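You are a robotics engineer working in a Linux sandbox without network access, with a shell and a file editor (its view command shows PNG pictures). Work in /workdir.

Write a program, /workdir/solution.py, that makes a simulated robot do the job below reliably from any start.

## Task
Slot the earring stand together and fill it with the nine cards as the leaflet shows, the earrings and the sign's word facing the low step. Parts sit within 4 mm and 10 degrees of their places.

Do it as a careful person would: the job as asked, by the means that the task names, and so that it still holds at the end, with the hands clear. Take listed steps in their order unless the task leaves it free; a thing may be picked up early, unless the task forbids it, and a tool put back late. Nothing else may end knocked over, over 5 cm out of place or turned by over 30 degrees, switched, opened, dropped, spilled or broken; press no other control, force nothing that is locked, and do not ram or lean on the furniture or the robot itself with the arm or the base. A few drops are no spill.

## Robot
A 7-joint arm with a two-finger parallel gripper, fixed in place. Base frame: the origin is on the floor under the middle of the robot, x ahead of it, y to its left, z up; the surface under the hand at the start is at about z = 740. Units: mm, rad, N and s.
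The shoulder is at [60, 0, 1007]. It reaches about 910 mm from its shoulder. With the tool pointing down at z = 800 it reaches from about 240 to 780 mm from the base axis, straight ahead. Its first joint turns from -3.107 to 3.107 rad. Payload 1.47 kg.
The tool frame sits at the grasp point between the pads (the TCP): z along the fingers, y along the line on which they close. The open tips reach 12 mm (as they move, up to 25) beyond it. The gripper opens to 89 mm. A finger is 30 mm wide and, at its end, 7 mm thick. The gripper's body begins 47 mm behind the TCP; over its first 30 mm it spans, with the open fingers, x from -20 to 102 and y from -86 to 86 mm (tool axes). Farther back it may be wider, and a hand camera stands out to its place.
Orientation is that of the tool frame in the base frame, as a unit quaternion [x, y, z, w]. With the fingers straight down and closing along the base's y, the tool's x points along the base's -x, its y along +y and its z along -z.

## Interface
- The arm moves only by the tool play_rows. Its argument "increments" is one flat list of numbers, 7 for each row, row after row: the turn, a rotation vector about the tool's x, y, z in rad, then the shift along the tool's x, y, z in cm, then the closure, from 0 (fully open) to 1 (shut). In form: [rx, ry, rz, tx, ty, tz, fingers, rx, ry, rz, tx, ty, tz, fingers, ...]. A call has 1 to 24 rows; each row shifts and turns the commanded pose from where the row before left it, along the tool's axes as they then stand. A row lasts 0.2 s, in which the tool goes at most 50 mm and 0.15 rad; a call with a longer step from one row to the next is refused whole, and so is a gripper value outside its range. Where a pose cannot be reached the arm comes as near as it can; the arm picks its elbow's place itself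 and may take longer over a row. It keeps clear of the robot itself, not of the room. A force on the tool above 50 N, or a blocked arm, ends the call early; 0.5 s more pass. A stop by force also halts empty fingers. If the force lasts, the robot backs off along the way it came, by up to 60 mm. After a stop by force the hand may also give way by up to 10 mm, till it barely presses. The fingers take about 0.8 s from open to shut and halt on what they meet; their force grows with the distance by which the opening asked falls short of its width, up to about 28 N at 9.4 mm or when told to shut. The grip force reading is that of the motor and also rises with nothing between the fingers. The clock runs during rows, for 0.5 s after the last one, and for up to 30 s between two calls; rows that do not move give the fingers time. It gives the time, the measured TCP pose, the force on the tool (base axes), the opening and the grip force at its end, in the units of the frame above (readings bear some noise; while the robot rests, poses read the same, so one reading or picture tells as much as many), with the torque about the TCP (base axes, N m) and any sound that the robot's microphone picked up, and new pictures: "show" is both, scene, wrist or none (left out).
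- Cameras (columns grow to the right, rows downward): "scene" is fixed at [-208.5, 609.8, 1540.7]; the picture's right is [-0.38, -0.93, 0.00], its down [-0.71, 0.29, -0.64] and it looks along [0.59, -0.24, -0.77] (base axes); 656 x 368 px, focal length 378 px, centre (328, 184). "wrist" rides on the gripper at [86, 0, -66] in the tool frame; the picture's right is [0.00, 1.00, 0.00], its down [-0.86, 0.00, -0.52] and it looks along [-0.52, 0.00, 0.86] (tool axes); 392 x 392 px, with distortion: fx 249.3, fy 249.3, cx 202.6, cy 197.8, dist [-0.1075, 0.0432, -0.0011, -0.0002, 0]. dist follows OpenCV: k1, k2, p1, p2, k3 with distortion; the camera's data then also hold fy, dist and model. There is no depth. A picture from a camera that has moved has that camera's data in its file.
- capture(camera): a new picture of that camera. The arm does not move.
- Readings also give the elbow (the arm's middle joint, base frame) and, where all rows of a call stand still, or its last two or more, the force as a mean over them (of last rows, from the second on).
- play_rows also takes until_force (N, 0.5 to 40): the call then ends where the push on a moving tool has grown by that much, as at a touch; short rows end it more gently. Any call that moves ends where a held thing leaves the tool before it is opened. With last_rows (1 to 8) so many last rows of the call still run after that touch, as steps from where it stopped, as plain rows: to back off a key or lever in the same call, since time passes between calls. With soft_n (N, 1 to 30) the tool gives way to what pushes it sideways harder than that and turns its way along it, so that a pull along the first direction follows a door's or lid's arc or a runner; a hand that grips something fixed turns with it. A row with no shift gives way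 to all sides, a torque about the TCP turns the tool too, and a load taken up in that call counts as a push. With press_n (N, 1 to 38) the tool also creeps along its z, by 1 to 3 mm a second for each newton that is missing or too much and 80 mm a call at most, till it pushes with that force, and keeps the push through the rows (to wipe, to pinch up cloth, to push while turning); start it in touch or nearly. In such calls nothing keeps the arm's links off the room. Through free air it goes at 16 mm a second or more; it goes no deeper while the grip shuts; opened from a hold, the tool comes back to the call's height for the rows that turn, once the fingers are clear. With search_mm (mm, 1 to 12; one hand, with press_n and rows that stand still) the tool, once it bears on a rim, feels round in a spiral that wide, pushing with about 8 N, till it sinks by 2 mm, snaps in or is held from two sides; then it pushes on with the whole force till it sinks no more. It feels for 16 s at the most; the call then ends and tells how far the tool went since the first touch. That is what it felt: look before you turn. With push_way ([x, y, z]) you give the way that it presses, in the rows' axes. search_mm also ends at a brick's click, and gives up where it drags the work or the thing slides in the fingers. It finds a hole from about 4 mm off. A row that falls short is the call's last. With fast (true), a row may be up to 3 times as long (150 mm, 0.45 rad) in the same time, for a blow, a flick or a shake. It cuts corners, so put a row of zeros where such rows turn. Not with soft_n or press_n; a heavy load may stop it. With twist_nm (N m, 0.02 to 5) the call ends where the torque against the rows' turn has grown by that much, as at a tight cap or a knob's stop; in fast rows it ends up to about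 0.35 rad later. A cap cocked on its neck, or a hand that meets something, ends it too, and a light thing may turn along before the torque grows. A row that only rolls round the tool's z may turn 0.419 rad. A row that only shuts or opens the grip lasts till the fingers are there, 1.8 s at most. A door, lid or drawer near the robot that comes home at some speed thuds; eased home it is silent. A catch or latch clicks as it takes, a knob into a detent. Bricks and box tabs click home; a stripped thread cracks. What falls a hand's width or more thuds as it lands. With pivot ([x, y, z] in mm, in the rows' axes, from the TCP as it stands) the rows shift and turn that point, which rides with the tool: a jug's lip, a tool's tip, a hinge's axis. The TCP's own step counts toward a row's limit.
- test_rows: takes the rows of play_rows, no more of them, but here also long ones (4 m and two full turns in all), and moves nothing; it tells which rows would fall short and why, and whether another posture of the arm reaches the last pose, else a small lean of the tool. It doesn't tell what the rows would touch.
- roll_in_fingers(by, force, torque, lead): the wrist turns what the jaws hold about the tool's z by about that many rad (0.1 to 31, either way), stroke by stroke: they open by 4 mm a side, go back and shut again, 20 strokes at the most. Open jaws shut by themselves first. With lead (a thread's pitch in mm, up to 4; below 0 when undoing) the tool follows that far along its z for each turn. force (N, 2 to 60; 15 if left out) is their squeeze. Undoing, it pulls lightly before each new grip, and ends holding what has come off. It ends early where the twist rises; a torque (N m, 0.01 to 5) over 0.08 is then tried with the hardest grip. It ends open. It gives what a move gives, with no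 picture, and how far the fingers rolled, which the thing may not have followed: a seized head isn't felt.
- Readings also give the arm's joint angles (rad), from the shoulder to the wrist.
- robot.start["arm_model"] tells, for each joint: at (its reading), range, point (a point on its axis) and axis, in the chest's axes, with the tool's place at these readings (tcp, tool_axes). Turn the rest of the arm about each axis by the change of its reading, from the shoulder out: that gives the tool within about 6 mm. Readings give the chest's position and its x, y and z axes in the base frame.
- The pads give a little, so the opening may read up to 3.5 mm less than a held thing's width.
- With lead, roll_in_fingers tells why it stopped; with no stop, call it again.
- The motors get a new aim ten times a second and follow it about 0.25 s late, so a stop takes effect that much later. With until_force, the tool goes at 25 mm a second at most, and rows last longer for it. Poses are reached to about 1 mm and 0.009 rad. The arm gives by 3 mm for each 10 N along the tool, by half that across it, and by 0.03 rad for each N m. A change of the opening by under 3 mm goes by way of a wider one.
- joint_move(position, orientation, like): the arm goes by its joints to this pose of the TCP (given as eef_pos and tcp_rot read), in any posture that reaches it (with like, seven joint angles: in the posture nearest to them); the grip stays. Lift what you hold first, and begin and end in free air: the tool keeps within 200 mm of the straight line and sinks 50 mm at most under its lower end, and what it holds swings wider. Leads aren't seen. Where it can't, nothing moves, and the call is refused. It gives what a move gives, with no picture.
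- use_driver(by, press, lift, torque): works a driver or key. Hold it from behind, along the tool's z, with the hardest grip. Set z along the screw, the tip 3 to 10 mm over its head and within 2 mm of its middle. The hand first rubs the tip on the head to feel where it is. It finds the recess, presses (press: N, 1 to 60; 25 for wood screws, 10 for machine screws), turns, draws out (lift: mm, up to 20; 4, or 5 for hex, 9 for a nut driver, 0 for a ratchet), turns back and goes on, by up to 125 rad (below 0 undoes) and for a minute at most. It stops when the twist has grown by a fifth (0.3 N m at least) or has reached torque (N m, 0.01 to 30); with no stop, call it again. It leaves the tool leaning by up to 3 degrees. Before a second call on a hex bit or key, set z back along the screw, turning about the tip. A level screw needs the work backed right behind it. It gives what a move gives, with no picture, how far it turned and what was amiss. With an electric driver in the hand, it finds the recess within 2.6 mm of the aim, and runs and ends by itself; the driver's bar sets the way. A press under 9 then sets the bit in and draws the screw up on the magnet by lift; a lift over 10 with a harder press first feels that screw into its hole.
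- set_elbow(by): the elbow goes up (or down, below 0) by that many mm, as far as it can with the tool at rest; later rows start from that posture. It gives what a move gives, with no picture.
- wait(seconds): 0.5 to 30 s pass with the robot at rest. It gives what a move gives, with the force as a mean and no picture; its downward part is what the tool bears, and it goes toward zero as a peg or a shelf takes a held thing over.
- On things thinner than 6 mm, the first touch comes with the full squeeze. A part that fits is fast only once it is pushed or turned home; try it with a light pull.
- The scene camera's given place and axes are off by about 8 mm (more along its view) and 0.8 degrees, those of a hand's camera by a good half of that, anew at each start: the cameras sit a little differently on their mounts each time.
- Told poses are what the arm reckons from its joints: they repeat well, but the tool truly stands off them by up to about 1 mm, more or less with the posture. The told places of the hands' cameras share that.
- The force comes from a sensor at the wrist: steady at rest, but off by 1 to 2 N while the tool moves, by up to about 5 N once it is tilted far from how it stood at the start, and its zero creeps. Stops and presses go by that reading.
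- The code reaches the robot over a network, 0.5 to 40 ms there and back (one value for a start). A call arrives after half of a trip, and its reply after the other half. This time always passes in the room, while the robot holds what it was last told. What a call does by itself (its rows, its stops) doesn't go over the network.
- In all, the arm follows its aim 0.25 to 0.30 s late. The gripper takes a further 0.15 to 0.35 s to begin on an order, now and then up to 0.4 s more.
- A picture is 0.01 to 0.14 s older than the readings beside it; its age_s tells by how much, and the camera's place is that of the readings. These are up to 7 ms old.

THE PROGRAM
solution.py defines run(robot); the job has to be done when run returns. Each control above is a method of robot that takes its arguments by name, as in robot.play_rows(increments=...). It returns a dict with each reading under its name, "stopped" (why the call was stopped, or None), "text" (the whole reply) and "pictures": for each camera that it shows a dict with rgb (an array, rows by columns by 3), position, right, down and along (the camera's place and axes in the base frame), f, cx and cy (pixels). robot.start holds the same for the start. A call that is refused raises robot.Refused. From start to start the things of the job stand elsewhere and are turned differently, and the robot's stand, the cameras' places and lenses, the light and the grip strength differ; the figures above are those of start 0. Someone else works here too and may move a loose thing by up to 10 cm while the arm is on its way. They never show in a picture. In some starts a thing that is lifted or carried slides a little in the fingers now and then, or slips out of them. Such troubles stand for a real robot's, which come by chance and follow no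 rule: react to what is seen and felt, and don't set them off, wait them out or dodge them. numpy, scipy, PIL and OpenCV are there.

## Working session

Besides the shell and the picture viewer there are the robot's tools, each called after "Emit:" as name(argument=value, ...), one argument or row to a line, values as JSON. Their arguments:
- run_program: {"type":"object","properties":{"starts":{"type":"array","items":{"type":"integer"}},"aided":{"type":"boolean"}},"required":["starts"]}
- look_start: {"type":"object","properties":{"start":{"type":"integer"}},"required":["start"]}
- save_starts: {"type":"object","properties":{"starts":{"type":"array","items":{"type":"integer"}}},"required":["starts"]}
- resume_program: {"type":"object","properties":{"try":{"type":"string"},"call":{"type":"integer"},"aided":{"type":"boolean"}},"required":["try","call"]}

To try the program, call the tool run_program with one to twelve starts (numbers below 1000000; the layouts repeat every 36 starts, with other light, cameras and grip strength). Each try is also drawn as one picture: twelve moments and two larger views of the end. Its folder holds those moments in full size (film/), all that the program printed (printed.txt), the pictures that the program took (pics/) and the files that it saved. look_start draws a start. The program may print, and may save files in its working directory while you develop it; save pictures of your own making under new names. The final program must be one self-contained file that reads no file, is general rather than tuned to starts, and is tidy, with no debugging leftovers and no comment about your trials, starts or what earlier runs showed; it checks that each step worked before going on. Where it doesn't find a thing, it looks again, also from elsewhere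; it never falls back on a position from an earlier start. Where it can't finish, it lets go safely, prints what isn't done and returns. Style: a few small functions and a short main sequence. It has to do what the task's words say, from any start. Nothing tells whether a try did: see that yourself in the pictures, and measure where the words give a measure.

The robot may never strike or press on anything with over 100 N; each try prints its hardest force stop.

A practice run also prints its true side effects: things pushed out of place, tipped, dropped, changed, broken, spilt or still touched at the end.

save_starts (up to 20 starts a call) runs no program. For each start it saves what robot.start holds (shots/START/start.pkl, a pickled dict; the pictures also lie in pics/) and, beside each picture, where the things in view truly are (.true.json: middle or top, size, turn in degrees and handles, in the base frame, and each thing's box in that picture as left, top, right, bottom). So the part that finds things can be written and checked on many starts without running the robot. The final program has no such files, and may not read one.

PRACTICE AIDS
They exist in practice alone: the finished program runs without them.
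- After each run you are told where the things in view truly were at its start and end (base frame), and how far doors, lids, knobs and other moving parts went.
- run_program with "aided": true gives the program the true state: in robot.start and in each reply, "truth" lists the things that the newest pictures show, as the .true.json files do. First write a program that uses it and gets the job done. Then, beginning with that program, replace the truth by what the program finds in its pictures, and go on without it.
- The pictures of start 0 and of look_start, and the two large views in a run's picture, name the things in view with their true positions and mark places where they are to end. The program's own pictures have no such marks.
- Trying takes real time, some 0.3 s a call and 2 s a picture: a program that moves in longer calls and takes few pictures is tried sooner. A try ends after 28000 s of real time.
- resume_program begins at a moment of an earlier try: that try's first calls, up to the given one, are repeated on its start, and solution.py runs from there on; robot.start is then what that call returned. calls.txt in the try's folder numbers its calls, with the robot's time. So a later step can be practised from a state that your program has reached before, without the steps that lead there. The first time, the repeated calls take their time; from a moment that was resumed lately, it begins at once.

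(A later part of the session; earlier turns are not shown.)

```bash
cd /workdir && cat src/e_bench.py src/f_survey.py
```

```text
# ---------------------------------------------------------------- the bench

NUDGED = (2, 2, 0.7, 0.002, 0.002, 0.012)
SEEN = 0.5
# The table, and the room behind the board where the leaflet stands.
ROOM = [(-900, 900, -221, 600, -200, -BOARD_THICKNESS), (-380, 380, 190, 500, -12, 60),
        (-380, 380, 225, 500, 60, 150), (-380, 380, 270, 500, 150, 270)]


class Bench:
    """What is known of the board and the parts, and the ways to move among them."""

    def __init__(self, robot):
        self.arm = Arm(robot)
        self.board, self.base = Part("board", BOARD), Part("base", BASE, np.eye(4))
        self.sides = [Part(f"{name} side", SIDE, pose((x, 0, 0), (0, 0, np.pi / 2)), [self.base])
                      for name, x in (("left", -SIDE_X), ("right", SIDE_X))]
        self.rails = [Part(f"{name} rail", RAIL, pose((0, y, z + 3)), self.sides)
                      for name, (y, z) in zip(("low", "middle", "top"), SEATS)]
        self.cards = [Part(name, CARD, rail.place @ pose((x, 0, 0)), [rail])
                      for rail, row in zip(self.rails, LEAFLET) for name, x in zip(row[::-1], CARD_X[::-1])]
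        self.sign = Part("sign", SIGN, pose((0, POST_NOTCH[0], POST_NOTCH[1] - 8)), self.sides)
        self.parts = [self.board, self.base, *self.sides, *self.rails, *self.cards, self.sign]
        self.base.seated = True
        self.held = self.hold = self.origin = self.mat = None
        self.random = np.random.default_rng(0)

    def others(self, *parts):
        if self.held:
            self.held.pose = self.arm.pose @ self.hold
        return solids_of([p for p in self.parts if p not in parts])

    def obstacles(self, *parts):
        return np.r_[self.others(*parts), solids(self.board.pose, ROOM)]

    def room(self, tools, width, obstacles, load=None, hold=None, enough=30.0):
        """The least gap that the hand and its load keep at these poses."""
        moving = [hand_solids(T, width) for T in tools]
        moving += [solids(T @ hold, load.shape.boxes) for T in tools if load]
        return clearance(np.concatenate(moving), obstacles, enough)

    def route(self, goal, step):
        """The poses on the way to the goal: up, across and down, as high as the things need."""
        arm, obstacles, routes = self.arm, self.obstacles(self.held), []
        for lift in (0, 12, 25, 50, 80, 120, 160, 200, 240):
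            top = max(arm.aim[2, 3], goal[2, 3]) + lift
            first, last = (arm.within_reach(raised(T, top - T[2, 3])) for T in (arm.aim, goal))
            legs = [[arm.line(arm.aim, first, s), [arm.within_reach(T) for T in arm.line(first, last, s)],
                     arm.line(last, goal, s)] for s in (10, step)]
            up, across, down = (self.room(leg, arm.width, obstacles, self.held, self.hold, 10) for leg in legs[0])
            routes.append((across + 2 * min(up, down, 3) - lift / 25, sum((leg + leg[-1:] for leg in legs[1]), [])))
            if across >= 10 and min(up, down) >= 3:
                break
        return max(routes, key=lambda route: route[0])[1]

    def untwine(self):
        arm = self.arm
        for lift in range(0, 300, 30):
            above = arm.within_reach(raised(arm.aim, lift))
            if self.room([above], arm.width, self.obstacles(self.held), self.held, self.hold, 55) >= 55:
                arm.move(above, 30)
                return arm.untwine()

    def travel(self, goal):
        arm = self.arm
        if abs(arm.reply["joint angles"][2]) > 0.7:
            self.untwine()
        if not arm.play(self.route(goal, 25 if self.held else 35) + [goal]):
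            raise Trouble("the arm was stopped on its way")

    def over(self, x, y, z, heading, pitch):
        """A tool pose in the board's frame; the camera is on the side that heading (degrees) gives."""
        return self.board.pose @ pose((x, y, z), (0, 0, np.radians(heading))) @ DOWN @ turned(y=pitch)

    def look_from(self, tool):
        self.travel(self.arm.within_reach(tool))
        return self.arm.look()

    def look_at(self, point, toward, distance):
        """A picture of the point, taken from that direction."""
        arm, obstacles, options = self.arm, self.obstacles(self.held), []
        lean = pose(point, Rotation.align_vectors([toward], [(0, 0, 1)])[0].as_rotvec())
        for back, angle in itertools.product((0, 50, 100, 150), np.arange(16) * np.pi / 8):
            eye = lean @ pose((0, 0, distance + back), (0, 0, angle))
            wanted = eye @ DOWN @ turned(y=0.42) @ pose((-86, 0, 66))
            tool = arm.within_reach(wanted)
            cost = (back / 100 + np.linalg.norm(tool - wanted) / 100 + np.arccos(-tool[2, 2])
                    + 0.1 * abs(arm.heading(tool)[1] - arm.heading(arm.aim)[1]))
            gap = self.room([tool], arm.width, obstacles, self.held, self.hold)
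            options.append((cost + 30 - gap + max(-arm.spare_reach(tool), 0), tool))
        return self.look_from(min(options, key=lambda option: option[0])[1])

    def refit(self, part, views, sigma, pivot=(0, 0, 0)):
        """Correct a part's pose if the pictures show it about there."""
        T, score = fit(part.shape, part.pose, views, self.others(part), sigma, pivot)
        if score > SEEN:
            part.pose = T
        return score > SEEN

    def places(self, views, measure, size, height, extent, count, blocks):
        """Level poses at which the pictures show a patch of that colour and size."""
        frame = raised(self.board.pose, height)
        values = ground_map(views, frame, extent, 4, lambda v: measure(*log_colours(v, self.mat)), blocks)
        headings = np.radians(np.arange(-90, 90, 2))
        return [frame @ T for T in best_places(values, extent, 4, patch(*size), np.hypot(*size) / 2 + 20,
                                               headings, count)]


# ---------------------------------------------------------------- finding the parts

WORK_AREA = (-440, 500, -260, 190)


def lay_out(bench, board):
    """Expect the parts in the board's holders."""
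    bench.board.pose = board
    bench.sign.pose = board @ pose((*SIGN_HOLDER, 0))
    for side, (x, y) in zip(bench.sides, SIDE_HOLDERS):
        side.pose = board @ pose((x, y, 14), (0, 0, np.pi / 2))
    for card, (x, y) in zip(bench.cards, CARD_HOLDERS):
        card.pose = board @ pose((x, y + 0.4, 6), (0.14, 0, 0))


def find_board(bench):
    scene = View(bench.arm.robot.start["pictures"]["scene"])
    for x, guess in itertools.product((20, -60, 100), board_guesses([scene], TABLE + BOARD_THICKNESS)):
        lay_out(bench, guess)
        view = bench.look_from(bench.over(x, -30, 260, 180, 0.3))
        bench.mat = mat_colour(view, guess)
        place, = bench.places([view], walnut, (220, 160), 18, (-270, 270, -220, 200), 1, solids_of([]))
        T, score = fit(BASE, place, [view], solids_of([]), (5, 5, 8, 0.012, 0.012, 0.025))
        if score > SEEN:
            bench.base.pose = raised(levelled(T), place[2, 3] - T[2, 3])
            lay_out(bench, raised(bench.base.pose, -18))
            return view
    raise Trouble("the board was not found")


def find_mount(bench, views):
    """Work out how the camera really sits on the hand, from its pictures of the board and the base."""
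    sightings = []
    for view, part in itertools.product(views, (bench.board, bench.base)):
        blocks = bench.others(part, bench.board)
        T, score = fit(part.shape, part.pose, [view], blocks, (8, 8, 8, 0.012, 0.012, 0.015))
        sightings += [(part, view, T, blocks)] * int(score > 0.55)
    mount, (board, bench.base.pose) = calibrate(sightings, [bench.board, bench.base])
    lay_out(bench, board)
    for view in views:
        view.pose = view.told @ mount
    bench.arm.mount = mount @ centring(views)
    note("mount", (twist(mount) * K).round(2), (twist(bench.arm.mount) * K).round(2), len(sightings))


def name_cards(bench, above):
    fronts = [bench.look_from(bench.over(-250, y - 20, 105, 255, -0.2)) for y in (-150, -95, -40)]
    for card in bench.cards:
        bench.refit(card, [above] + fronts, (1, 1, 1, 0.04, 0.005, 0.01))
    table = [[likeness(other.name, card.pose, [fronts[i // 3]], bench.mat, bench.others(card))
              for i, card in enumerate(bench.cards)] for other in bench.cards]
    poses = [bench.cards[i].pose for i in linear_sum_assignment(table, maximize=True)[1]]
    note("cards", linear_sum_assignment(table, maximize=True)[1], np.max(table, 1).round(2))
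    for card, T in zip(bench.cards, poses):
        card.pose = T


def upper_face(T):
    """The quarter turns about its x that bring a lying part's frame nearest to upright."""
    return int(np.rint(np.arctan2(-T[2, 1], T[2, 2]) / (np.pi / 2))) % 4


def settled(bench, T):
    """A rail that lies well within the mat lies flat on it."""
    x, y, z = apply(inv(bench.board.pose), T[:3, 3])
    face = turned(x=upper_face(T) * np.pi / 2)
    if abs(x) < 350 and abs(y + 25) < 145 and z < 15 and abs(T[2, 0]) < 0.04:
        return levelled(T @ face) @ inv(face)
    return T


def fit_rail(bench, guess, views, blocks):
    rolls = [guess @ turned(x=roll) for roll in np.arange(8) * np.pi / 4]
    T, score = best_fit(RAIL, rolls, views, blocks, (8, 3, 5, 0.15, 0.03, 0.025))
    return settled(bench, T), score


def walnut_share(bench, T, views, blocks):
    """How much of a rail's length at T shows walnut."""
    strip = ground_map(views, raised(T @ turned(x=upper_face(T) * np.pi / 2), 4), (-90, 91, -6, 7), 12,
                       lambda view: walnut(*log_colours(view, bench.mat)), blocks)
    return np.sum(strip > 0.15) / max(np.sum(strip >= 0), 8)


def find_rails(bench, views, heights=(12,)):
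    """Give the rails whose place isn't known the likeliest places in the pictures."""
    for rail in [rail for rail in bench.rails if rail.pose is None]:
        blocks = bench.others()
        places = [raised(T, -5) for height in heights
                  for T in bench.places(views, walnut, (200, 24), height, WORK_AREA, 2, blocks)]
        found = [fit_rail(bench, T, views, blocks) for T in places
                 if clearance(solids(T, RAIL.boxes), solids_of(bench.rails)) > -8]
        found = [(score * walnut_share(bench, T, views, blocks), T) for T, score in found]
        merit, T = max(found, key=lambda f: f[0], default=(0, None))
        note("rail", round(merit, 2))
        rail.pose = T if merit > 0.25 else None


def inspect_rail(bench, rail):
    """Look at a rail from both of its sides to see which way up it lies."""
    across = levelled(rail.pose)[:3, 1]
    bench.arm.grip(OPEN)
    views = [bench.look_at(rail.pose[:3, 3], (0, 0, 1) + side * across, 210) for side in (0.45, -0.45)]
    T, score = fit_rail(bench, rail.pose, views, bench.others(rail))
    note("inspect", round(score, 2), (twist(inv(rail.pose) @ T) * K).round(1), upper_face(T))
    rail.pose = T if score > SEEN and walnut_share(bench, T, views, bench.others(rail)) > 0.8 else None


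def see_stand(bench, view, guesses, sigma):
    """Move the base and what is seated on it to where the picture shows them."""
    stand = [part for part in bench.parts if part.seated]
    frame = [part for part in stand if part.shape is not CARD]
    T, score = best_fit(joined(frame), guesses, [view], bench.others(*frame), sigma)
    if score > 0.45:
        moved = T @ inv(bench.base.pose)
        for part in stand:
            part.pose = moved @ part.pose
    return score > 0.45


def find_stand(bench):
    """Search for a base that is no longer where it was."""
    for stop in [(20, -40, 330, 180, 0.4), (0, -80, 330, 90, 0.3), (100, -40, 330, 150, 0.3)]:
        view = bench.look_from(bench.over(*stop))
        places = bench.places([view], walnut, (220, 160), 18, (-270, 270, -220, 200), 3, solids_of([]))
        places = [T @ turned(z=np.pi * (T[:3, 0] @ bench.base.pose[:3, 0] < 0)) for T in places]
        if see_stand(bench, view, places + [levelled(bench.base.pose)], (8, 8, 1, 0.002, 0.002, 0.05)):
            return
    raise Trouble("the stand was not found")


def survey(bench):
    bench.arm.grip(0)
    views = [find_board(bench)]
    for stop in [(270, -40, 260, 180, 0.5), (330, -80, 260, 110, 0.4), (0, -50, 140, 90, 0.15),
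                 (40, -20, 130, 180, 0.5), (-60, -20, 130, 180, -0.25), (-230, -80, 200, 180, 0.4)]:
        views.append(bench.look_from(bench.over(*stop)))
    find_mount(bench, views)
    bench.arm.grip(OPEN)
    name_cards(bench, views[-1])
    bench.refit(bench.sign, views, (8, 1, 0.5, 0.01, 0.003, 0.01))
    for side in bench.sides:
        bench.refit(side, views, (1, 1, 0.5, 0.01, 0.005, 0.01))
    find_rails(bench, views[:3])


TINTS = {CARD: white, SIDE: birch, SIGN: green}


def sight(bench, part, view):
    """A view with the worth of its pixels in the search for a part, and the depths of what is known."""
    board = bench.board.pose
    ground = (-354, 354, -174, 124, -12, 0.1) if part.shape is SIDE else (-900, 900, -222, 175, -20, -11.9)
    alike = [other for other in bench.parts if other.shape is part.shape] + [bench.board] * (part.shape is SIDE)
    depths = view.depths(np.r_[bench.others(part), solids(board, ROOM[:1]), view.fingers])
    unlike = view.depths(np.r_[bench.others(*alike), solids(board, [ground])])
    telling = cv2.erode(np.float32((unlike <= depths) & (depths < FAR)), np.ones((5, 5)))
    tint = TINTS[part.shape](*log_colours(view, bench.mat))
    return view, np.minimum(1.6 * tint - 0.6, telling).astype(np.float32), depths


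def right_way_round(bench, part, T, views):
    """Of the poses that give a card or the sign the same outline, the one that matches its face."""
    blocks, over = bench.others(part), pose((0, 0, part.shape.corners[:, 2].max()), (np.pi, 0, 0))
    poses = [T @ flip @ turned(z=angle) for flip in (np.eye(4), over) for angle in (0, np.pi)]
    if part.shape is SIGN:
        T, _ = best_fit(SIGN, poses[::2], views, blocks, (0.5, 0.5, 0.5, 0.01, 0.003, 0.003))
        return max((T, T @ turned(z=np.pi)), key=lambda P: lettering(SIGN, P, views, bench.mat, blocks))
    matches = [likeness(part.name, P, views, bench.mat, blocks) for P in poses]
    note("matches", np.round(matches, 2), np.round([lettering(CARD, P, views, bench.mat, blocks) for P in poses], 2))
    part.face_seen = max(matches) > 0.3
    if not part.face_seen:
        return max(poses, key=lambda P: P[2, 1])
    return poses[np.argmax([match * (1 + 3 * lettering(CARD, P, views, bench.mat, blocks)) for match, P in zip(matches, poses)])]


def spot(bench, part, views):
    """The pose at which the pictures show a flat part, or None."""
    shape, sights = part.shape, [sight(bench, part, view) for view in views]
    starts, _ = likely_points(sights, bench.random)
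    guesses = [cover(shape, sights, starts, bench.random) for _ in range(6 if shape is SIDE else 3)]
    T, score = best_fit(shape, guesses, views, bench.others(part), np.r_[1, 1, 1, 0.8 / shape.levers] * (1 if shape is CARD else 2.5), shape.middle)
    note("spot", part.name, round(score, 2), (twist(inv(bench.board.pose) @ T) * K).round())
    if score < (0.33 if shape is SIGN else SEEN):
        return None
    return T if shape is SIDE else right_way_round(bench, part, T, views)


def inspect(bench, part, point):
    """Look closely from several sides to see just how a part lies near that point."""
    if part.shape is RAIL:
        return inspect_rail(bench, part)
    bench.arm.grip(OPEN)
    views = [bench.look_at(point, bench.board.pose[:3, :3] @ toward, 170 if part.shape is CARD else 270)
             for toward in ((0, 0.3, 1), (-0.5, -0.3, 1), (0.4, -0.55, 1))]
    part.pose = spot(bench, part, views)


def find_again(bench, part):
    """Search for a part that is not where it was expected."""
    bench.arm.grip(OPEN)
    near = bench.base.pose[:3, 3] if part.last_seen is None else part.last_seen[:3, 3]
    x, y, _ = apply(inv(bench.board.pose), near)
    views = [bench.look_from(bench.over(*stop))
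             for stop in [(x, y - 90, 230, 240, 0), (x + 30, y - 20, 260, 180, 0.45)]]
    for stop in [(x, y - 60, 260, 90, 0.45), (20, -40, 280, 180, 0.4), (280, -60, 260, 150, 0.45),
                 (-230, -60, 260, 180, 0.45)]:
        views.append(bench.look_from(bench.over(*stop)))
        if part.shape is RAIL:
            find_rails(bench, views, (12, 30, 55, 85, 120))
        else:
            points, votes = likely_points([sight(bench, part, view) for view in views], bench.random)
            note("votes", round(votes, 2), apply(inv(bench.board.pose), points[0]).round())
            if votes > 0.3:
                inspect(bench, part, points[0])
        if part.pose is not None:
            return
    raise GiveUp("it was not found")
```

```bash
cd /workdir && cat src/g_hand.py
```

```text
# ---------------------------------------------------------------- handling

class GiveUp(Exception):
    pass


@dataclass
class Grip:
    """A way to hold a part. Its poses are the tool's in the part's frame, as the part lies."""
    cost: float
    above: np.ndarray
    path: list
    held: np.ndarray
    thickness: float
    opening: float
    release: float
    retreat: np.ndarray


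def grips(spots, top, low, thickness, gaps, leans=(0,), hinge=0.0, face=np.eye(4), extra=0.0):
    """Grips from above at spots along x, with the fingers from the height top down to low."""
    pitches = (0, 0.15, -0.15, 0.3, -0.3, 0.45, -0.45, 0.6, -0.6)
    for x, side, pitch, lean, gap in itertools.product(spots, (0, np.pi), pitches, leans, gaps):
        corner = 16 * abs(np.sin(pitch))
        tool = pose((x, 0, low + corner), (0, 0, side)) @ DOWN @ turned(y=pitch) @ pose((0, 0, -fingertip(thickness)))
        leaning = pose((0, 0, hinge), (lean, 0, 0)) @ pose((0, 0, -hinge)) @ tool
        cost = extra + abs(x - spots[0]) / 60 + abs(pitch - 0.04) + 4 * abs(lean) + 0.3 * (gap != gaps[0])
        if top - low - corner > 4:
            yield Grip(cost, face @ raised(leaning, top - low + 15), [face @ leaning], face @ tool,
                       thickness, thickness + 2 * gap, thickness + 2 * gap, face[:3, 2] * 1.3 * (top - low + 15))


def rail_grips(T):
    along, leans, turns = (0, 18, -18, 36, -36, 54, -54), (0, 0.2, -0.2), upper_face(T)
    face = turned(x=turns * np.pi / 2)
    top, thickness = (12, 18) if turns % 2 else (9, 24)
    shallow = grips(along, top, top - 5.5, thickness, [4], face=face, extra=0.4)
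    if turns == 0:
        low = min(-6 + 14 * abs(T[2, 1]), 0)
        return [*grips(along, top, low, thickness, [6, 3.5], leans, low), *shallow]
    return [*grips(along, top, top - 9, thickness, [4], leans, top - 9, face), *shallow]


def propping(grip, edge, width, length):
    """The grip for a part that lies: the lower finger first lifts its edge until it leans on the pad.

    The frame edge lies at the middle of that edge's underside, with z away from the part and y upward.
    """
    held, tip = inv(edge) @ grip.held, fingertip(grip.thickness)
    depth = -apply(held, [(-16, 0, tip), (16, 0, tip)])[:, 2].min()
    for deepest in (9, 6, 3):
        shallow = raised(held, depth - deepest)
        x, _, z = apply(inv(shallow), np.outer(np.linspace(-0.35, 0.35, 15), (width, 0, 0))).T
        bite = np.minimum(tip - z, 16 - abs(x)).max()
        for slope in (0.25, 0.5, 0.75, 1.0) * int(bite > 2.5):
            opening = grip.thickness + 14 + 16 * slope
            tool = pose((0, 0, 2), (-slope, 0, 0)) @ pose((0, (opening - grip.thickness) / 2, 0)) @ shallow
            lifts = [pose((0, 0, -length - 2 - 4 * a), (-a, 0, 0)) @ pose((0, 0, length))
                     for a in np.arange(0, slope + 0.01, 0.125)]
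            path = [tool] + [pose(lift[:3, 3]) @ tool for lift in lifts] + [lifts[-1] @ held]
            yield replace(grip, cost=grip.cost + 0.6 * slope + (9 - bite) / 15, opening=opening,
                          above=edge @ tool @ pose((0, 0, -deepest - 20)), path=[edge @ T for T in path])


PINCHES = {SIDE: ([62], 35.5, 10), CARD: ([0], 16, 8), SIGN: ([0, 18, -18, 36, -36], 25, 10)}


def pinches(shape, T, turns=None):
    """Grips on the faces of a flat part: those that can seat it, or any at the edge so many quarter turns on."""
    face, half = turned(y=(turns or 0) * np.pi / 2), shape.plate[0, 3]
    x, _, z = apply(inv(face), shape.corners).T
    top, ends, lean = z.max(), x[z > z.max() - 1], (T @ face)[2, 1]
    spots, depth, gap = PINCHES[shape]
    spots = spots if turns is None else ends.mean() + np.array([0, 8, -8, 16, -16][:1 + int(np.ptp(ends) / 10)])
    leans = (0, 0.07, -0.07, 0.14, -0.14) if shape is SIGN else (0,)
    yield from grips(spots, top, top - depth, 2 * half, [gap], leans, z.min() + 6, face)
    if abs(lean) > 0.3:
        edge = face @ pose((ends.mean(), 0, top), (0, 0, np.pi * (lean < 0))) @ pose((0, -half, 0))
        for grip in grips(spots, top, top - depth, 2 * half, [gap], face=face):
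            yield from propping(grip, edge, np.ptp(ends), np.ptp(z))


def flat_grips(shape, T):
    """Grips on a flat part that lies: across a side or the sign, or on a card's earrings."""
    face = turned(x=-np.sign(T[2, 1]) * np.pi / 2)
    if shape is CARD:
        return list(grips([0], 16, 1, 22, [8], face=pose((0, 0, 27)) @ face)) * int(T[2, 1] < 0)
    if shape is SIGN:
        return list(grips((0, 25, -25, 50, -50), 14, -1.5, 42, [8], face=pose((0, 0, 21)) @ face))
    return [*grips([0], 14, -2, 72.5, [7], face=pose((-8, 0, 24.7)) @ face),
            *grips([0], 14, -2, 18, [8], face=pose((64.7, 0, 116)) @ face @ turned(z=np.pi / 2), extra=0.2)]


EASY = 1.5
DEPTH = {SIDE: 11.5, RAIL: 11, CARD: 9, SIGN: 24}
PLAY = {SIDE: (1.5, 1, 0.5, 0.012, 0.003, 0.008), RAIL: (3, 3, 1, 0.005, 0.005, 0.02),
        CARD: (1.2, 1, 0.5, 0.045, 0.004, 0.01), SIGN: (6, 1, 0.5, 0.02, 0.003, 0.008)}


def target(part):
    """Where the part is to sit, by the parts that bear it."""
    left, right = (apply(s.pose @ inv(s.place) @ part.place, (x, 0, 0))
                   for s, x in ((part.supports[0], -SIDE_X), (part.supports[-1], SIDE_X)))
    return pose((left + right) / 2, (0, 0, np.arctan2(*(right - left)[1::-1])))


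def strain(bench, tools, width, obstacles):
    """What it costs to have the hand at these poses, for want of reach or room."""
    spare = min(bench.arm.spare_reach(tool) for tool in tools)
    if spare < 4:
        return np.inf
    body = np.concatenate([solids(tool, BODY) for tool in tools])
    gap = min(bench.room(tools, width, obstacles, enough=3), clearance(body, obstacles, 8) - 5)
    return 0.02 * max(25 - spare, 0) + max(2.5 - gap, 0)


def plan(bench, options, start, goals, obstacles):
    """The cheapest of these grips and goals with room and reach at both ends, as (cost, grip, goal)."""
    best = (4.0, None, None)
    for grip in sorted(options, key=lambda g: g.cost):
        if grip.cost > best[0]:
            break
        taking = strain(bench, [start @ T for T in (grip.above, grip.path[0], grip.path[-1])], grip.opening, obstacles)
        for goal in goals * int(grip.cost + taking < best[0]):
            leaving = strain(bench, [goal @ grip.held, raised(goal @ grip.held, 30)], grip.release, obstacles)
            first, last = (bench.arm.heading(tool)[1] for tool in (start @ grip.path[0], goal @ grip.held))
            cost = grip.cost + max(taking, leaving) + 0.02 * abs(first - 0.3) + 0.04 * abs(last - first)
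            best = min(best, (cost, grip, goal), key=lambda option: option[0])
    return best


def plan_seating(bench, part, start):
    """How to bring the part from the pose start to its seat."""
    if part.shape is RAIL:
        options = rail_grips(start) if upper_face(start) == 0 else []
    else:
        options = pinches(part.shape, start) if part.face_seen else []
    return plan(bench, options, start, both_ways(part, target(part)), bench.obstacles(part))


def ease(bench, rail, obstacles):
    """The cost of the best grip on a rail where it lies."""
    return plan(bench, rail_grips(rail.pose), rail.pose, [rail.pose], obstacles)[0]


def both_ways(part, goal):
    return [goal, goal @ turned(z=np.pi)] if part.shape is RAIL else [goal]


def lose(bench, part, why="it is not where it was expected"):
    part.last_seen, part.pose, part.seated = part.pose, None, False
    raise Trouble(why)


def feel_along(arm, path):
    """Go through the poses, giving way to whatever pushes back."""
    rest, give = arm.force, np.zeros(3)
    for tool in path:
        arm.move(pose(give) @ tool, 3, until_force=4)
        push = arm.force - rest
        give += 0.4 * push * (np.linalg.norm(push) > 0.8)


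def pick(bench, part, grip):
    arm = bench.arm
    arm.grip(grip.opening)
    view = bench.look_from(part.pose @ grip.above)
    seen = bench.refit(part, [view], PLAY[part.shape])
    if part.shape is RAIL and not (seen and walnut_share(bench, part.pose, [view], bench.others(part)) > 0.7):
        lose(bench, part)
    above, path = arm.within_reach(part.pose @ grip.above), [part.pose @ T for T in grip.path]
    arm.move(above)
    if not arm.move(path[0], 4, until_force=6) and np.linalg.norm((arm.pose - path[0])[:3, 3]) > 3:
        arm.move(above)
        lose(bench, part)
    feel_along(arm, path[1:])
    arm.grip(0)
    note("gripped", part.name, arm.width, arm.force, arm.reply["gripper_force"], round(grip.cost, 2), len(path))
    if not 0.5 * grip.thickness < arm.width < 1.2 * grip.thickness + (7 if part.shape is CARD else 1.5):
        arm.grip(grip.opening)
        arm.move(arm.within_reach(arm.aim @ pose((0, 0, -30))), 5)
        lose(bench, part)
    bench.held, bench.hold = part, untwist(twist(inv(arm.pose) @ path[-1]) * (1, 0, 1, 0, 1, 0)) @ inv(grip.held)
    bench.origin = arm.pose
    if not arm.move(raised(arm.aim, 20), 4, until_force=15):
        raise Trouble("it did not come free")


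def free_spots(bench):
    """Level frames on the mat and on the base where there may be room to put a part down."""
    return [bench.board.pose @ pose((x, y, 0)) for x, y in ((0, -130), (245, -95))] + [bench.base.pose @ pose((20, 0, 0))]


def square_up(bench, grip):
    """Stand the held part on its bottom edge and grip it afresh."""
    arm, part = bench.arm, bench.held
    upright = raised(pose(-part.place[:3, 3]) @ part.place, -part.shape.corners[:, 2].min())
    stands = [spot @ upright for spot in free_spots(bench)]
    tools = [raised(stand @ inv(bench.hold), 10) for stand in stands]
    tool = max(tools, key=lambda T: min(arm.spare_reach(raised(T, 15)), 8)
               + bench.room([T], grip.release, bench.obstacles(part), part, bench.hold, 8))
    bench.travel(raised(tool, 15))
    arm.move(raised(tool, -16), 3, until_force=3)
    stand = raised(tool @ bench.hold, -10)
    note("squared", (arm.pose @ bench.hold - stand)[:3, 3].round(1))
    arm.grip(grip.thickness + 6)
    arm.move(stand @ grip.held, 3, until_force=3)
    arm.grip(0)
    bench.hold, bench.origin = inv(arm.pose) @ stand, arm.pose
    if arm.width < 0.5 * grip.thickness or not arm.move(raised(arm.aim, 20), 4):
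        raise Trouble("it slipped out")


def see_hold(bench, view):
    """Measure how far a held rail or side has slid or swung. Cards and the sign show too little."""
    part = bench.held
    if part.shape in (RAIL, SIDE):
        shape, sigma = (RAIL, (1, 0.4, 1.5, 0.003, 0.008, 0.003)) if part.shape is RAIL else \
            (SIDE_FOOT, (0.3, 0.2, 0.3, 0.001, 0.008, 0.001))
        pads = pose(apply(inv(bench.hold), (0, 0, 15)))
        options = [view], bench.others(part), sigma, pads[:3, 3]
        firm, firm_score = fit(shape, part.pose, *options)
        swings = [part.pose @ pads @ turned(y=0.02 * k) @ inv(pads) for k in range(-6, 7)]
        slid, slid_score = best_fit(shape, swings, *options)
        note("hold", part.name, round(firm_score, 2), round(slid_score, 2), (twist(inv(part.pose) @ (slid if slid_score > firm_score + 0.1 else firm)) * K).round(1))
        bench.hold = inv(bench.arm.pose) @ (slid if slid_score > firm_score + 0.1 else firm)


def line_up(bench, part):
    """Hold the part over its place and measure both. Gives the tool's pose that seats it."""
    for _ in range(4):
        above = raised(target(part) @ inv(bench.hold), DEPTH[part.shape] + 12)
        if np.linalg.norm((above - bench.arm.aim)[:2, 3]) > 15:
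            bench.travel(above)
        else:
            bench.arm.move(above, 5)
        view = bench.arm.look()
        see_hold(bench, view)
        if not see_stand(bench, view, [levelled(bench.base.pose)], NUDGED):
            find_stand(bench)
            continue
        for support in part.supports:
            bench.refit(support, [view], (0.4, 0.4, 0.3, 0.005, 0.002, 0.003))
        home = target(part) @ inv(bench.hold)
        if np.linalg.norm((home - above)[:2, 3]) < 8:
            return home
    raise Trouble("it could not be lined up")


def push_home(arm, home):
    """Go down gently until the part bears. Gives how far short of home it stays."""
    short = np.inf
    for force in (4, 5, 6, 6):
        arm.move(raised(home, -2.5), 1.5, until_force=force)
        before, short = short, arm.pose[2, 3] - home[2, 3]
        if short < 2 or short > before - 0.5:
            break
    return short


def let_go(bench, grip, rest):
    """Open the fingers and draw them off the part, which is then expected at the pose rest."""
    arm, part = bench.arm, bench.held
    back = (arm.aim @ bench.hold)[:3, :3] @ grip.retreat
    arm.grip(grip.release)
    bench.held, part.pose = None, rest
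    arm.move(arm.within_reach(pose(back) @ arm.aim), 8)


def insert(bench, part, grip):
    """Feel the part into its slot. It is in when it sinks to its home, or well below the rim."""
    arm, depth = bench.arm, DEPTH[part.shape]
    rim = depth
    for x, y in [(0, 0), (0, 0), (2.5, 0), (-2.5, 0), (0, 2), (0, -2), (5, 0), (-5, 0), (0, 0)]:
        home = line_up(bench, part)
        home = pose(target(part)[:3, :3] @ (x, y, 0)) @ home
        arm.move(raised(home, depth + 5), 4, until_force=6)
        short = push_home(arm, home)
        note("inserted", part.name, (x, y), round(short, 1), arm.force)
        if arm.width < 0.5 * grip.thickness:
            raise Trouble("it slipped out")
        if part.shape is CARD:
            rim = max(rim, short)
        if short < rim - depth + 4:
            return let_go(bench, grip, target(part))
        arm.move(raised(arm.aim, max(rim - short, 0) + 10), 4)
    raise Trouble("it did not go in")


def check_seat(bench, part):
    """See that the part sits in its place."""
    for toward in (None, (0, -0.4, 1), (-0.4, -0.1, 1)):
        middle = apply(part.pose, part.shape.corners.mean(0))
        view = bench.look_at(middle, bench.base.pose[:3, :3] @ toward, 220) if toward else bench.arm.look()
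        see_stand(bench, view, [levelled(bench.base.pose)], NUDGED)
        leans = (0.16, 0.08, 0, -0.14) if part.shape is CARD else (0,)
        T, score = best_fit(part.shape, [target(part) @ turned(x=lean) for lean in leans], [view],
                            bench.others(part), (0.7, 0.7, 1.5, 0.02, 0.012, 0.006))
        miss = np.linalg.norm((T - target(part))[:3, 3]) + SIDE_X * abs(T[2, 0])
        note("check", part.name, round(score, 2), (twist(inv(target(part)) @ T) * K).round(1))
        if score > SEEN and miss < 3.5:
            part.pose, part.seated = target(part) @ turned(x=leans[0]), True
            return
    lose(bench, part)


def rail_moves(bench, rail):
    """Grips and goals that stand a rail upright on a free spot, or tip it toward that."""
    turns = upper_face(rail.pose)
    roll = (0, -0.62, -2.0, 0.62)[turns]
    lowest = 12 * abs(np.sin(roll)) + 9 * abs(np.cos(roll))
    spots = [(x, y) for x in (245, 0, 130) for y in (-125, -70, -150, -100, -45)]
    for drop, (x, y) in itertools.product((0.5, 6, 12, 20) if turns else (0.5,), spots):
        goals = [T @ turned(x=roll) for T in both_ways(rail, bench.board.pose @ pose((x, y, lowest + drop)))]
        if clearance(solids(goals[0], RAIL.boxes), bench.others(rail, bench.board)) > 22:
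            yield rail_grips(rail.pose), goals


def plate_moves(bench, part):
    """Grips and goals that lay a flat part with its top edge over a ledge, or else flat and face up."""
    shape, board, obstacles = part.shape, bench.board.pose, bench.obstacles(part)
    ledges = [board @ pose((x, -180, 0)) for x in (0, 245, 130)]
    ledges += [board @ pose((360, -75, 0), (0, 0, np.pi / 2)), bench.base.pose @ pose((20, -80, 0))]
    jutting = (pose((0, -80 if shape is SIDE else -13, shape.plate[0, 3] + 0.5), (np.pi / 2, 0, 0))
               @ turned(z=np.pi * (part.pose[2, 1] < 0)) @ pose((0, 0, -shape.corners[:, 2].max())))
    goals = [ledge @ jutting for ledge in ledges]
    if part.face_seen and abs(part.pose[2, 1]) > 0.5:
        yield flat_grips(shape, part.pose), [T for T in goals if clearance(solids(raised(T, 4), shape.boxes), obstacles) > 3
                                             and plan_seating(bench, part, T)[0] < EASY]
    middle = (shape.corners.min(0) + shape.corners.max(0)) * (0.5, 0, 0.5)
    flat = [spot @ pose((0, 0, shape.plate[0, 3] + 1), (0, 0, k * np.pi / 4)) @ turned(x=-np.pi / 2) @ pose(-middle)
            for spot in free_spots(bench) for k in range(8)]
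    flat = [T for T in flat if clearance(solids(raised(T, 6), shape.boxes), obstacles) > 6]
    for turns in (0, 2, 1, 3, 0.5, 1.5, 2.5, 3.5):
        face = turned(y=turns * np.pi / 2)
        hinge = face @ pose((0, 0, apply(inv(face), shape.corners)[:, 2].min()))
        tipped = hinge @ turned(x={SIDE: 0.45, CARD: 0.75, SIGN: 0.95}[shape]) @ inv(hinge)
        yield pinches(shape, part.pose, turns), [T @ tipped for T in flat]


def plan_move(bench, part):
    """How to lay a part down so that it is easier to take, as (cost, grip, goal)."""
    best = (4.0, None, None)
    for options, goals in (rail_moves if part.shape is RAIL else plate_moves)(bench, part):
        best = min(best, plan(bench, options, part.pose, goals, bench.obstacles(part)), key=lambda option: option[0])
        if best[0] < 0.9:
            break
    return best


def move(bench, part, grip, goal):
    """Lay a part down at the goal and see how it has come to lie."""
    note("move", part.name, round(grip.cost, 2), grip.thickness, len(grip.path), (twist(inv(bench.board.pose) @ goal) * K).round())
    pick(bench, part, grip)
    bench.travel(raised(goal @ inv(bench.hold), 15))
    bench.arm.move(goal @ inv(bench.hold), 2, until_force=4)
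    let_go(bench, grip, raised(goal, bench.board.pose[2, 3] + 10 - goal[2, 3]) if part.shape is RAIL else goal)
    part.last_seen = goal
    inspect(bench, part, apply(goal, part.shape.middle))


def free_rails(bench):
    """Move the rails that the sides would shut in."""
    for rail in bench.rails:
        if rail.pose is None:
            find_again(bench, rail)
        now = bench.obstacles(rail, *bench.sides)
        later = np.concatenate([now] + [solids(target(side), SIDE.boxes) for side in bench.sides])
        if ease(bench, rail, later) > max(ease(bench, rail, now) + 0.3, 0.8):
            _, grip, goal = plan_move(bench, rail)
            if grip:
                move(bench, rail, grip, goal)


def choose_rail(bench, rail):
    """Of the loose rails, take the handiest one for this seat."""
    loose = [other for other in bench.rails if other.pose is not None and not other.seated]
    handiest = min(loose, key=lambda other: upper_face(other.pose) % 2 + ease(bench, other, bench.obstacles(other)))
    rail.pose, handiest.pose = handiest.pose, rail.pose
    if rail.last_seen is not None or rail.pose[2, 2] < 1 - 1e-9:
        rail.last_seen = rail.pose
        inspect_rail(bench, rail)


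def make_ready(bench, part):
    """Lay the part anew until it can be brought to its seat. Gives the grip and the goal for that."""
    for _ in range(4):
        if part.pose is None:
            raise Trouble("it was not seen")
        cost, grip, goal = plan_seating(bench, part, part.pose)
        move_cost, move_grip, move_goal = plan_move(bench, part) if cost > EASY else (cost, None, None)
        if grip and cost < move_cost + 0.3:
            return grip, goal
        if not move_grip:
            break
        move(bench, part, move_grip, move_goal)
    lose(bench, part, "there is no room to grip it")


def recover(bench):
    """Leave the hand empty and clear: put back what it still holds."""
    arm, part = bench.arm, bench.held
    if part and arm.width > 1:
        bench.travel(raised(bench.origin, 25))
        arm.move(bench.origin, 2, until_force=5)
        arm.grip(arm.width + 10)
    if part:
        part.last_seen, part.pose, bench.held = arm.pose @ bench.hold, None, None
    arm.move(arm.within_reach(raised(arm.aim, 45)), 10)


def put_in(bench, part):
    if part.pose is None:
        find_again(bench, part)
    if part.shape is SIDE:
        free_rails(bench)
    if part.face_seen and np.linalg.norm((part.pose - target(part))[:3, 3]) < 4:
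        return check_seat(bench, part)
    if part.shape is RAIL:
        choose_rail(bench, part)
    grip, goal = make_ready(bench, part)
    pick(bench, part, grip)
    flip = inv(target(part)) @ goal
    grip, bench.hold = replace(grip, held=flip @ grip.held), bench.hold @ flip
    if len(grip.path) > 1:
        square_up(bench, grip)
    insert(bench, part, grip)
    check_seat(bench, part)


def place(bench, part):
    """Put a part in, with further tries if that goes wrong."""
    for _ in range(6):
        try:
            if not part.seated:
                put_in(bench, part)
        except Trouble as trouble:
            print(f"{part.name}: {trouble}")
            recover(bench)
        except GiveUp as trouble:
            print(f"{part.name}: {trouble}")
            break


def run(robot):
    bench = Bench(robot)
    try:
        survey(bench)
        for part in bench.parts[2:]:
            if all(support.seated for support in part.supports):
                place(bench, part)
    except (Trouble, GiveUp) as trouble:
        print(trouble)
    bench.arm.move(bench.arm.within_reach(raised(bench.arm.aim, 60)))
    missing = [part.name for part in bench.parts[2:] if not part.seated]
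    print("Not done: " + ", ".join(missing) if missing else "The stand is complete.")
```

```bash
cd /workdir && cat tmp/build.sh tmp/dbg.py tmp/slip.py tmp/resume.py tmp/sum.sh; cat tmp/common.py; ls tmp runs | head -120
```

```text
cd /workdir; cat src/*.py tmp/dbg.py > solution.py; python -m pyflakes solution.py 2>/dev/null | head


import pickle as _pickle
K = np.array([1, 1, 1, 57.3, 57.3, 57.3])
_notes = None
def note(*a):
    print(_rec.n, *a, file=_notes, flush=True)
class _Rec:
    def __init__(s, r):
        s._r = r; s.start = r.start; s.Refused = r.Refused; s._f = open('log.pkl', 'wb'); _pickle.dump(('start', {}, r.start), s._f); s.n = 0
        s.fits = open('fits.pkl', 'wb')
    def __getattr__(s, name):
        def call(**kw):
            try:
                out = getattr(s._r, name)(**kw)
            except s.Refused as e:
                note('   # REFUSED', name, e); s.n += 1; _pickle.dump((name, kw, {'refused': str(e)}), s._f); raise
            s.n += 1
            _pickle.dump((name, kw, out), s._f); s._f.flush(); s.last = out
            extra = [l for l in out['text'].split('\n') if l.split(':')[0] not in ('time','eef_pos','tcp_rot','force','moment','gripper_width','gripper_force','joint angles','elbow','chest position','chest axes',"joints allow a turn about the tool's z of",'taken','mean force')]
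            extra = [l[:110] for l in extra if 'as much as was asked' not in l]
            if extra: note('   #', name, out.get('time'), extra)
            if name == 'capture' and out.get('truth') and _bench.held:
                p = _bench.held; T = _bench.arm.pose @ _bench.hold; c = apply(T, (p.shape.corners.min(0) + p.shape.corners.max(0)) / 2)
                key = p.name if p.shape is CARD else p.name.split()[-1]
                x = min([x for x in out['truth'] if key in x['name']], key=lambda x: np.linalg.norm(x['centre'] - c), default=None)
                if x: note('  held truth', p.name, (T[:3, :3].T @ (x['centre'] - c)).round(1), x['tilt'], round(np.degrees(np.arccos(min(T[2, 2], 1))), 1))
            return out
        return call
_names = {id(SIDE_FOOT): 'SIDE', id(BASE): 'BASE', id(SIDE): 'SIDE', id(RAIL): 'RAIL', id(SIGN): 'SIGN', id(CARD): 'CARD', id(BOARD): 'BOARD'}
_fit = fit
def fit(shape, guess, views, blocks, sigma, pivot=(0, 0, 0), *a, **k):
    import sys
    T, score = _fit(shape, guess, views, blocks, sigma, pivot, *a, **k)
    f = sys._getframe(1); who = f.f_code.co_name
    while who in ('refit', '<listcomp>', '<genexpr>', 'best_fit'): f = f.f_back; who = f.f_code.co_name
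    nm = _names.get(id(shape), 'STAND')
    _pickle.dump(dict(n=_rec.n, who=who, shape=nm, geom=(shape.edges, shape.boxes) if nm == 'STAND' else None, guess=guess, T=T, score=score, views=[(v.call, v.pose) for v in views], blocks=blocks.astype('f4'), sigma=sigma, pivot=pivot, mat=_bench.mat, board=_bench.board.pose), _rec.fits); _rec.fits.flush()
    if who not in ('find_mount', 'fit_rail', 'name_cards', 'check_seat', 'survey', 'see_hold'):
        note('  fit', who, nm, round(score, 2), (twist(inv(guess @ pose(pivot)) @ T @ pose(pivot)) * K).round(1))
    return T, score
_look = Arm.look
def _look2(self):
    v = _look(self); v.call = _rec.n; return v
Arm.look = _look2
_binit = Bench.__init__
def _binit2(self, robot):
    global _bench
    _binit(self, robot); _bench = self
Bench.__init__ = _binit2
_tinit = Trouble.__init__
Trouble.__init__ = lambda s, *a: (note('TROUBLE', *a), _tinit(s, *a))[1]
_run = run
def run(robot):
    global _rec, _notes
    np.set_printoptions(suppress=True, linewidth=200)
    _notes = open('notes.txt', 'w')
    _rec = _Rec(robot)
    _run(_rec)

# ---- practice harness: let a part go in mid-carry
import os as _os
_slipped = set()
_play0 = Arm.play
def _play(self, path, **options):
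    p = _bench.held
    if p and not options and p.name in _SLIP and p.name not in _slipped and len(path) > 7:
        _slipped.add(p.name)
        k = _SLIP[p.name] if _SLIP[p.name] is not None else int(_rng.integers(0, min(len(path) - 2, 19 if _rng.random() < 0.35 else 10)))
        poses = [self.aim] + path[:k + 4]
        steps = [twist(inv(a) @ b) for a, b in zip(poses, poses[1:])]
        rows = [float(v) for i, s in enumerate(steps) for v in (*s[3:], *s[:3] / 10, 1.0 if i < k else 1 - (self.width + 4) / OPEN)]
        self.robot.play_rows(increments=rows)
        self.read(dict(self.robot.play_rows(increments=[0, 0, 0, 0, 0, 0, 1.0] * 3), stopped='the held thing left the tool'))
        self.aim, self.doubt = self.pose, 25 * self.SCATTER
        note('SLIP', p.name, k, len(path), self.width)
        return False
    return _play0(self, path, **options)
Arm.play = _play
_run1 = run
def run(robot):
    global _rng, _SLIP
    _rng = np.random.default_rng(int(robot.start['pictures']['scene']['rgb'].sum()))
    _SLIP = _choose(_rng)
    _run1(robot)
def save_state(tag):
    b = _bench
    _pickle.dump(dict(n=_rec.n, mount=b.arm.mount, mat=b.mat, closure=b.arm.closure, parts=[(p.pose, p.seated, p.last_seen) for p in b.parts]), open(f'state_{_rec.n}_{tag.replace(" ", "_")}.pkl', 'wb'))
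_recover0 = recover
def recover(bench):
    p = bench.held
    _recover0(bench)
    if p: save_state(p.name)
# usage: resume.py tag script  -> builds solution.py that restores the bench state of that moment
import sys,glob,pickle,base64
s,n=sys.argv[1].split(':'); f=sorted(glob.glob(f'runs/*_start{s}/state_{n}_*.pkl'))[0]
st=pickle.load(open(f,'rb')); st['name']=f.split(f'state_{n}_')[1][:-4].replace('_',' ')
F=pickle.load(open('tmp/fallen.pkl','rb')); st['fallen']={}
for g in glob.glob(f.split('state_')[0]+'state_*'):
    k,nm=g.split('state_')[1][:-4].split('_',1)
    if int(k)<=int(n) and f'{s}:{k}' in F: st['fallen'][nm.replace('_',' ')]=F[f'{s}:{k}']
src=''.join(open(x).read() for x in sorted(glob.glob('src/*.py')))
src+=f'''
import pickle as _pk, base64 as _b64
def restore(robot):
    st = _pk.loads(_b64.b64decode({base64.b64encode(pickle.dumps(st))!r}))
    robot.start = dict(robot.start); robot.start.setdefault('arm_model', {pickle.load(open(f.split('state_')[0]+'log.pkl','rb'))[2]['arm_model']!r})
    b = Bench(robot); b.arm.mount, b.mat, b.arm.closure = st['mount'], st['mat'], st['closure']
    for p, (T, seated, last) in zip(b.parts, st['parts']): p.pose, p.seated, p.last_seen = st['fallen'].get(p.name, T), seated, last if last is not None else T if p.name == st['name'] else None
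    return b, [p for p in b.parts if p.name == st['name']][0]
'''+open(sys.argv[2]).read()+open('tmp/dbg.py').read()
open('solution.py','w').write(src); print(f.split('/')[1],n,st['name'])
# short summary of the runs given
for d in "$@"; do echo "== $d"; grep -E "TROUBLE|#" $d/notes.txt | grep -v "push on the tool" | cut -c1-170 | head -8
grep "inserted" $d/notes.txt | awk '{for(i=1;i<=NF;i++) if($i ~ /\)$/) {v=$(i+1)}; if (v>2.2) print}' | cut -c1-100 | head -6
grep " hold " $d/notes.txt | awk '$6>$5+0.1' | cut -c1-100 | head -4
grep " check " $d/notes.txt | sed 's/\[/ /' | awk '{for(i=1;i<=NF;i++) if($i ~ /^0\.[0-9]+$/) {v=$i; break}; if (v<0.53) print}' | cut -c1-100 | head -4
done
import pickle,time,json,glob,sys,os
exec(''.join(open(f).read() for f in sorted(glob.glob('/workdir/src/[a-y]_*.py'))))
np.set_printoptions(suppress=True,linewidth=200)
def true_board(s):
    t=json.load(open(f'/workdir/shots/{s%36}/pics/000_scene.true.json'))['things']
    sg=[x for x in t if 'sign' in x['name']][0]
    R=turned(z=np.radians(sg['yaw']))
    return pose(np.array(sg['centre'])-apply(R,[-240,65,21]))@R

def load(path):
    out=[]
    with open(path,'rb') as f:
        while True:
            try: out.append(pickle.load(f))
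            except EOFError: break
    return out
def views_of(L,mount=np.eye(4)):
    out=[]
    for i,(n,k,r) in enumerate(L):
        if 'eef_pos' in r: last=r
        if r.get('pictures') and 'wrist' in r['pictures']:
            T=pose(last['eef_pos'],Rotation.from_quat(last['tcp_rot']).as_rotvec())
            v=View(r['pictures']['wrist'],mount,T,last['gripper_width']); v.tool=T; v.call=i; v.truth=r.get('truth'); v.width=last['gripper_width']; out.append(v)
    return out
def draw(v,items,sc=1.7,blocks=None,flip=True):
    im=cv2.resize(v.rgb[...,::-1].astype('u1'),None,fx=sc,fy=sc,interpolation=cv2.INTER_CUBIC)
    for it in items:
        shape,T=it[:2]; col=it[2] if len(it)>2 else (0,0,255)
        bl=np.concatenate([np.zeros((0,5,3))]+[solids(o[1],o[0].boxes) for o in items if o is not it]) if blocks is None else blocks
        for u in Trace(v,shape,T,bl,2).uv: cv2.circle(im,tuple(np.rint(((u+.5)*sc-.5)*16).astype(int)),12,col,-1,cv2.LINE_AA,4)
    return np.ascontiguousarray(im[::-1,::-1]) if flip else im
def sheet(ims,nc,path='tmp/v.png'):
    ims=list(ims)
    while len(ims)%nc: ims.append(ims[0]*0)
    cv2.imwrite(path,np.vstack([np.hstack(ims[i:i+nc]) for i in range(0,len(ims),nc)]))
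SH={'BASE':BASE,'SIDE':SIDE,'RAIL':RAIL,'SIGN':SIGN,'CARD':CARD,'BOARD':BOARD}
_cache={}
def run_data(d):
    if d not in _cache:
        _cache.clear()
        L=load(f'{d}/log.pkl'); F=load(f'{d}/fits.pkl')
        for f in F:
            f['sh']=SH.get(f['shape']) or Shape([f['geom'][0]],f['geom'][1])
        _cache[d]=(L,F)
    return _cache[d]
def view_at(L,i,P=None):
    last=[r for n,k,r in L[:i+1] if 'eef_pos' in r][-1]
    T=pose(last['eef_pos'],Rotation.from_quat(last['tcp_rot']).as_rotvec())
    v=View(L[i][2]['pictures']['wrist'],np.eye(4),T,last['gripper_width']); v.tool=T; v.call=i; v.truth=L[i][2].get('truth'); v.width=last['gripper_width']
    if P is not None: v.pose=P
    return v
import re
def note(*a):
    if VERBOSE: print('   ',*a)
VERBOSE=False
K = np.array([1, 1, 1, 57.3, 57.3, 57.3])
class FakeRobot:
    def __init__(s,start): s.start=start
def bench_at(d,L,statefile):
    st=pickle.load(open(statefile,'rb')); b=Bench(FakeRobot(L[0][2])); b.arm.mount=st['mount']; b.mat=st['mat']
    for p,(T,seated,last) in zip(b.parts,st['parts']): p.pose,p.seated,p.last_seen=T,seated,last
    b.arm.read([r for n,k,r in L[:st['n']+1] if 'eef_pos' in r][-1]); b.arm.aim=b.arm.pose
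    return b,st['n']
def falls(dirs):
    for d in dirs:
        L=load(d+'/log.pkl')
        for l in open(d+'/notes.txt'):
            m=re.match(r'(\d+) FALLEN (.*?) \[(.*?)\] (\S+) (\S+) (\[.*\])',l)
            if not m: continue
            n=int(m[1]); sf=[f for f in glob.glob(f'{d}/state_*_{m[2].replace(" ","_")}.pkl')]
            sf=max(sf,key=lambda f:int(f.split('state_')[1].split('_')[0]))
            b,n0=bench_at(d,L,sf); part=[p for p in b.parts if p.name==m[2]][0]
            if part.pose is not None: part.last_seen,part.pose=part.pose,None
            V=views_of(L,b.arm.mount)
            yield dict(tag=f'{d.split("start")[1]}:{n0}',bench=b,part=part,far=[v for v in V if v.call<=n][-2:],near=[v for v in V if v.call>n][:3],centre=np.array(eval(m[6])),yaw=float(m[4]),tilt=float(m[5]),dir=d,n=n0)
runs:
002_start1
004_start8
005_start8
006_start8
007_start8
008_start0
008_start13
008_start14
008_start17
008_start24
008_start28
008_start29
008_start31
008_start35
008_start5
008_start6
008_start9
009_start8
010_start12
010_start15
010_start22
011_start0
011_start13
011_start22
011_start8
012_start1
012_start14
012_start17
012_start20
012_start24
012_start31
012_start6
012_start9
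013_start15
014_start16
014_start18
014_start2
014_start23
014_start24
014_start27
014_start3
014_start4
014_start5
014_start7
015_start44
015_start46
015_start48
015_start57
016_start58
016_start59
016_start60
016_start61
016_start62
016_start63
017_start44
018_start44
019_start44

tmp:
build.sh
cal.pkl
cal.py
calls.py
col.py
common.py
dbg.py
fallen.pkl
geo.py
h8.npy
h8e.npy
he.py
he2.py
leaf.py
lf.py
logs.py
m.png
m0.png
m1.png
m2.png
m3.png
mk.py
mont.py
moves.py
o.txt
r1.py
r2.py
rel.py
rel2.py
resume.py
show.py
slip.py
src_v15
sum.sh
survey.py
t1.py
t10.py
t11.py
t12.py
t13.py
t14.py
t15.py
t16.py
t17.py
t18.py
t19.py
t2.py
t20.py
t21.py
t22.py
t3.py
t4.py
t5.py
t6.py
t7.py
t8.py
t9.py
v.png
v1.png
x1.py
```

```bash
cd /workdir && sh tmp/build.sh && python -c "import solution"
```

```text
(no output)
```

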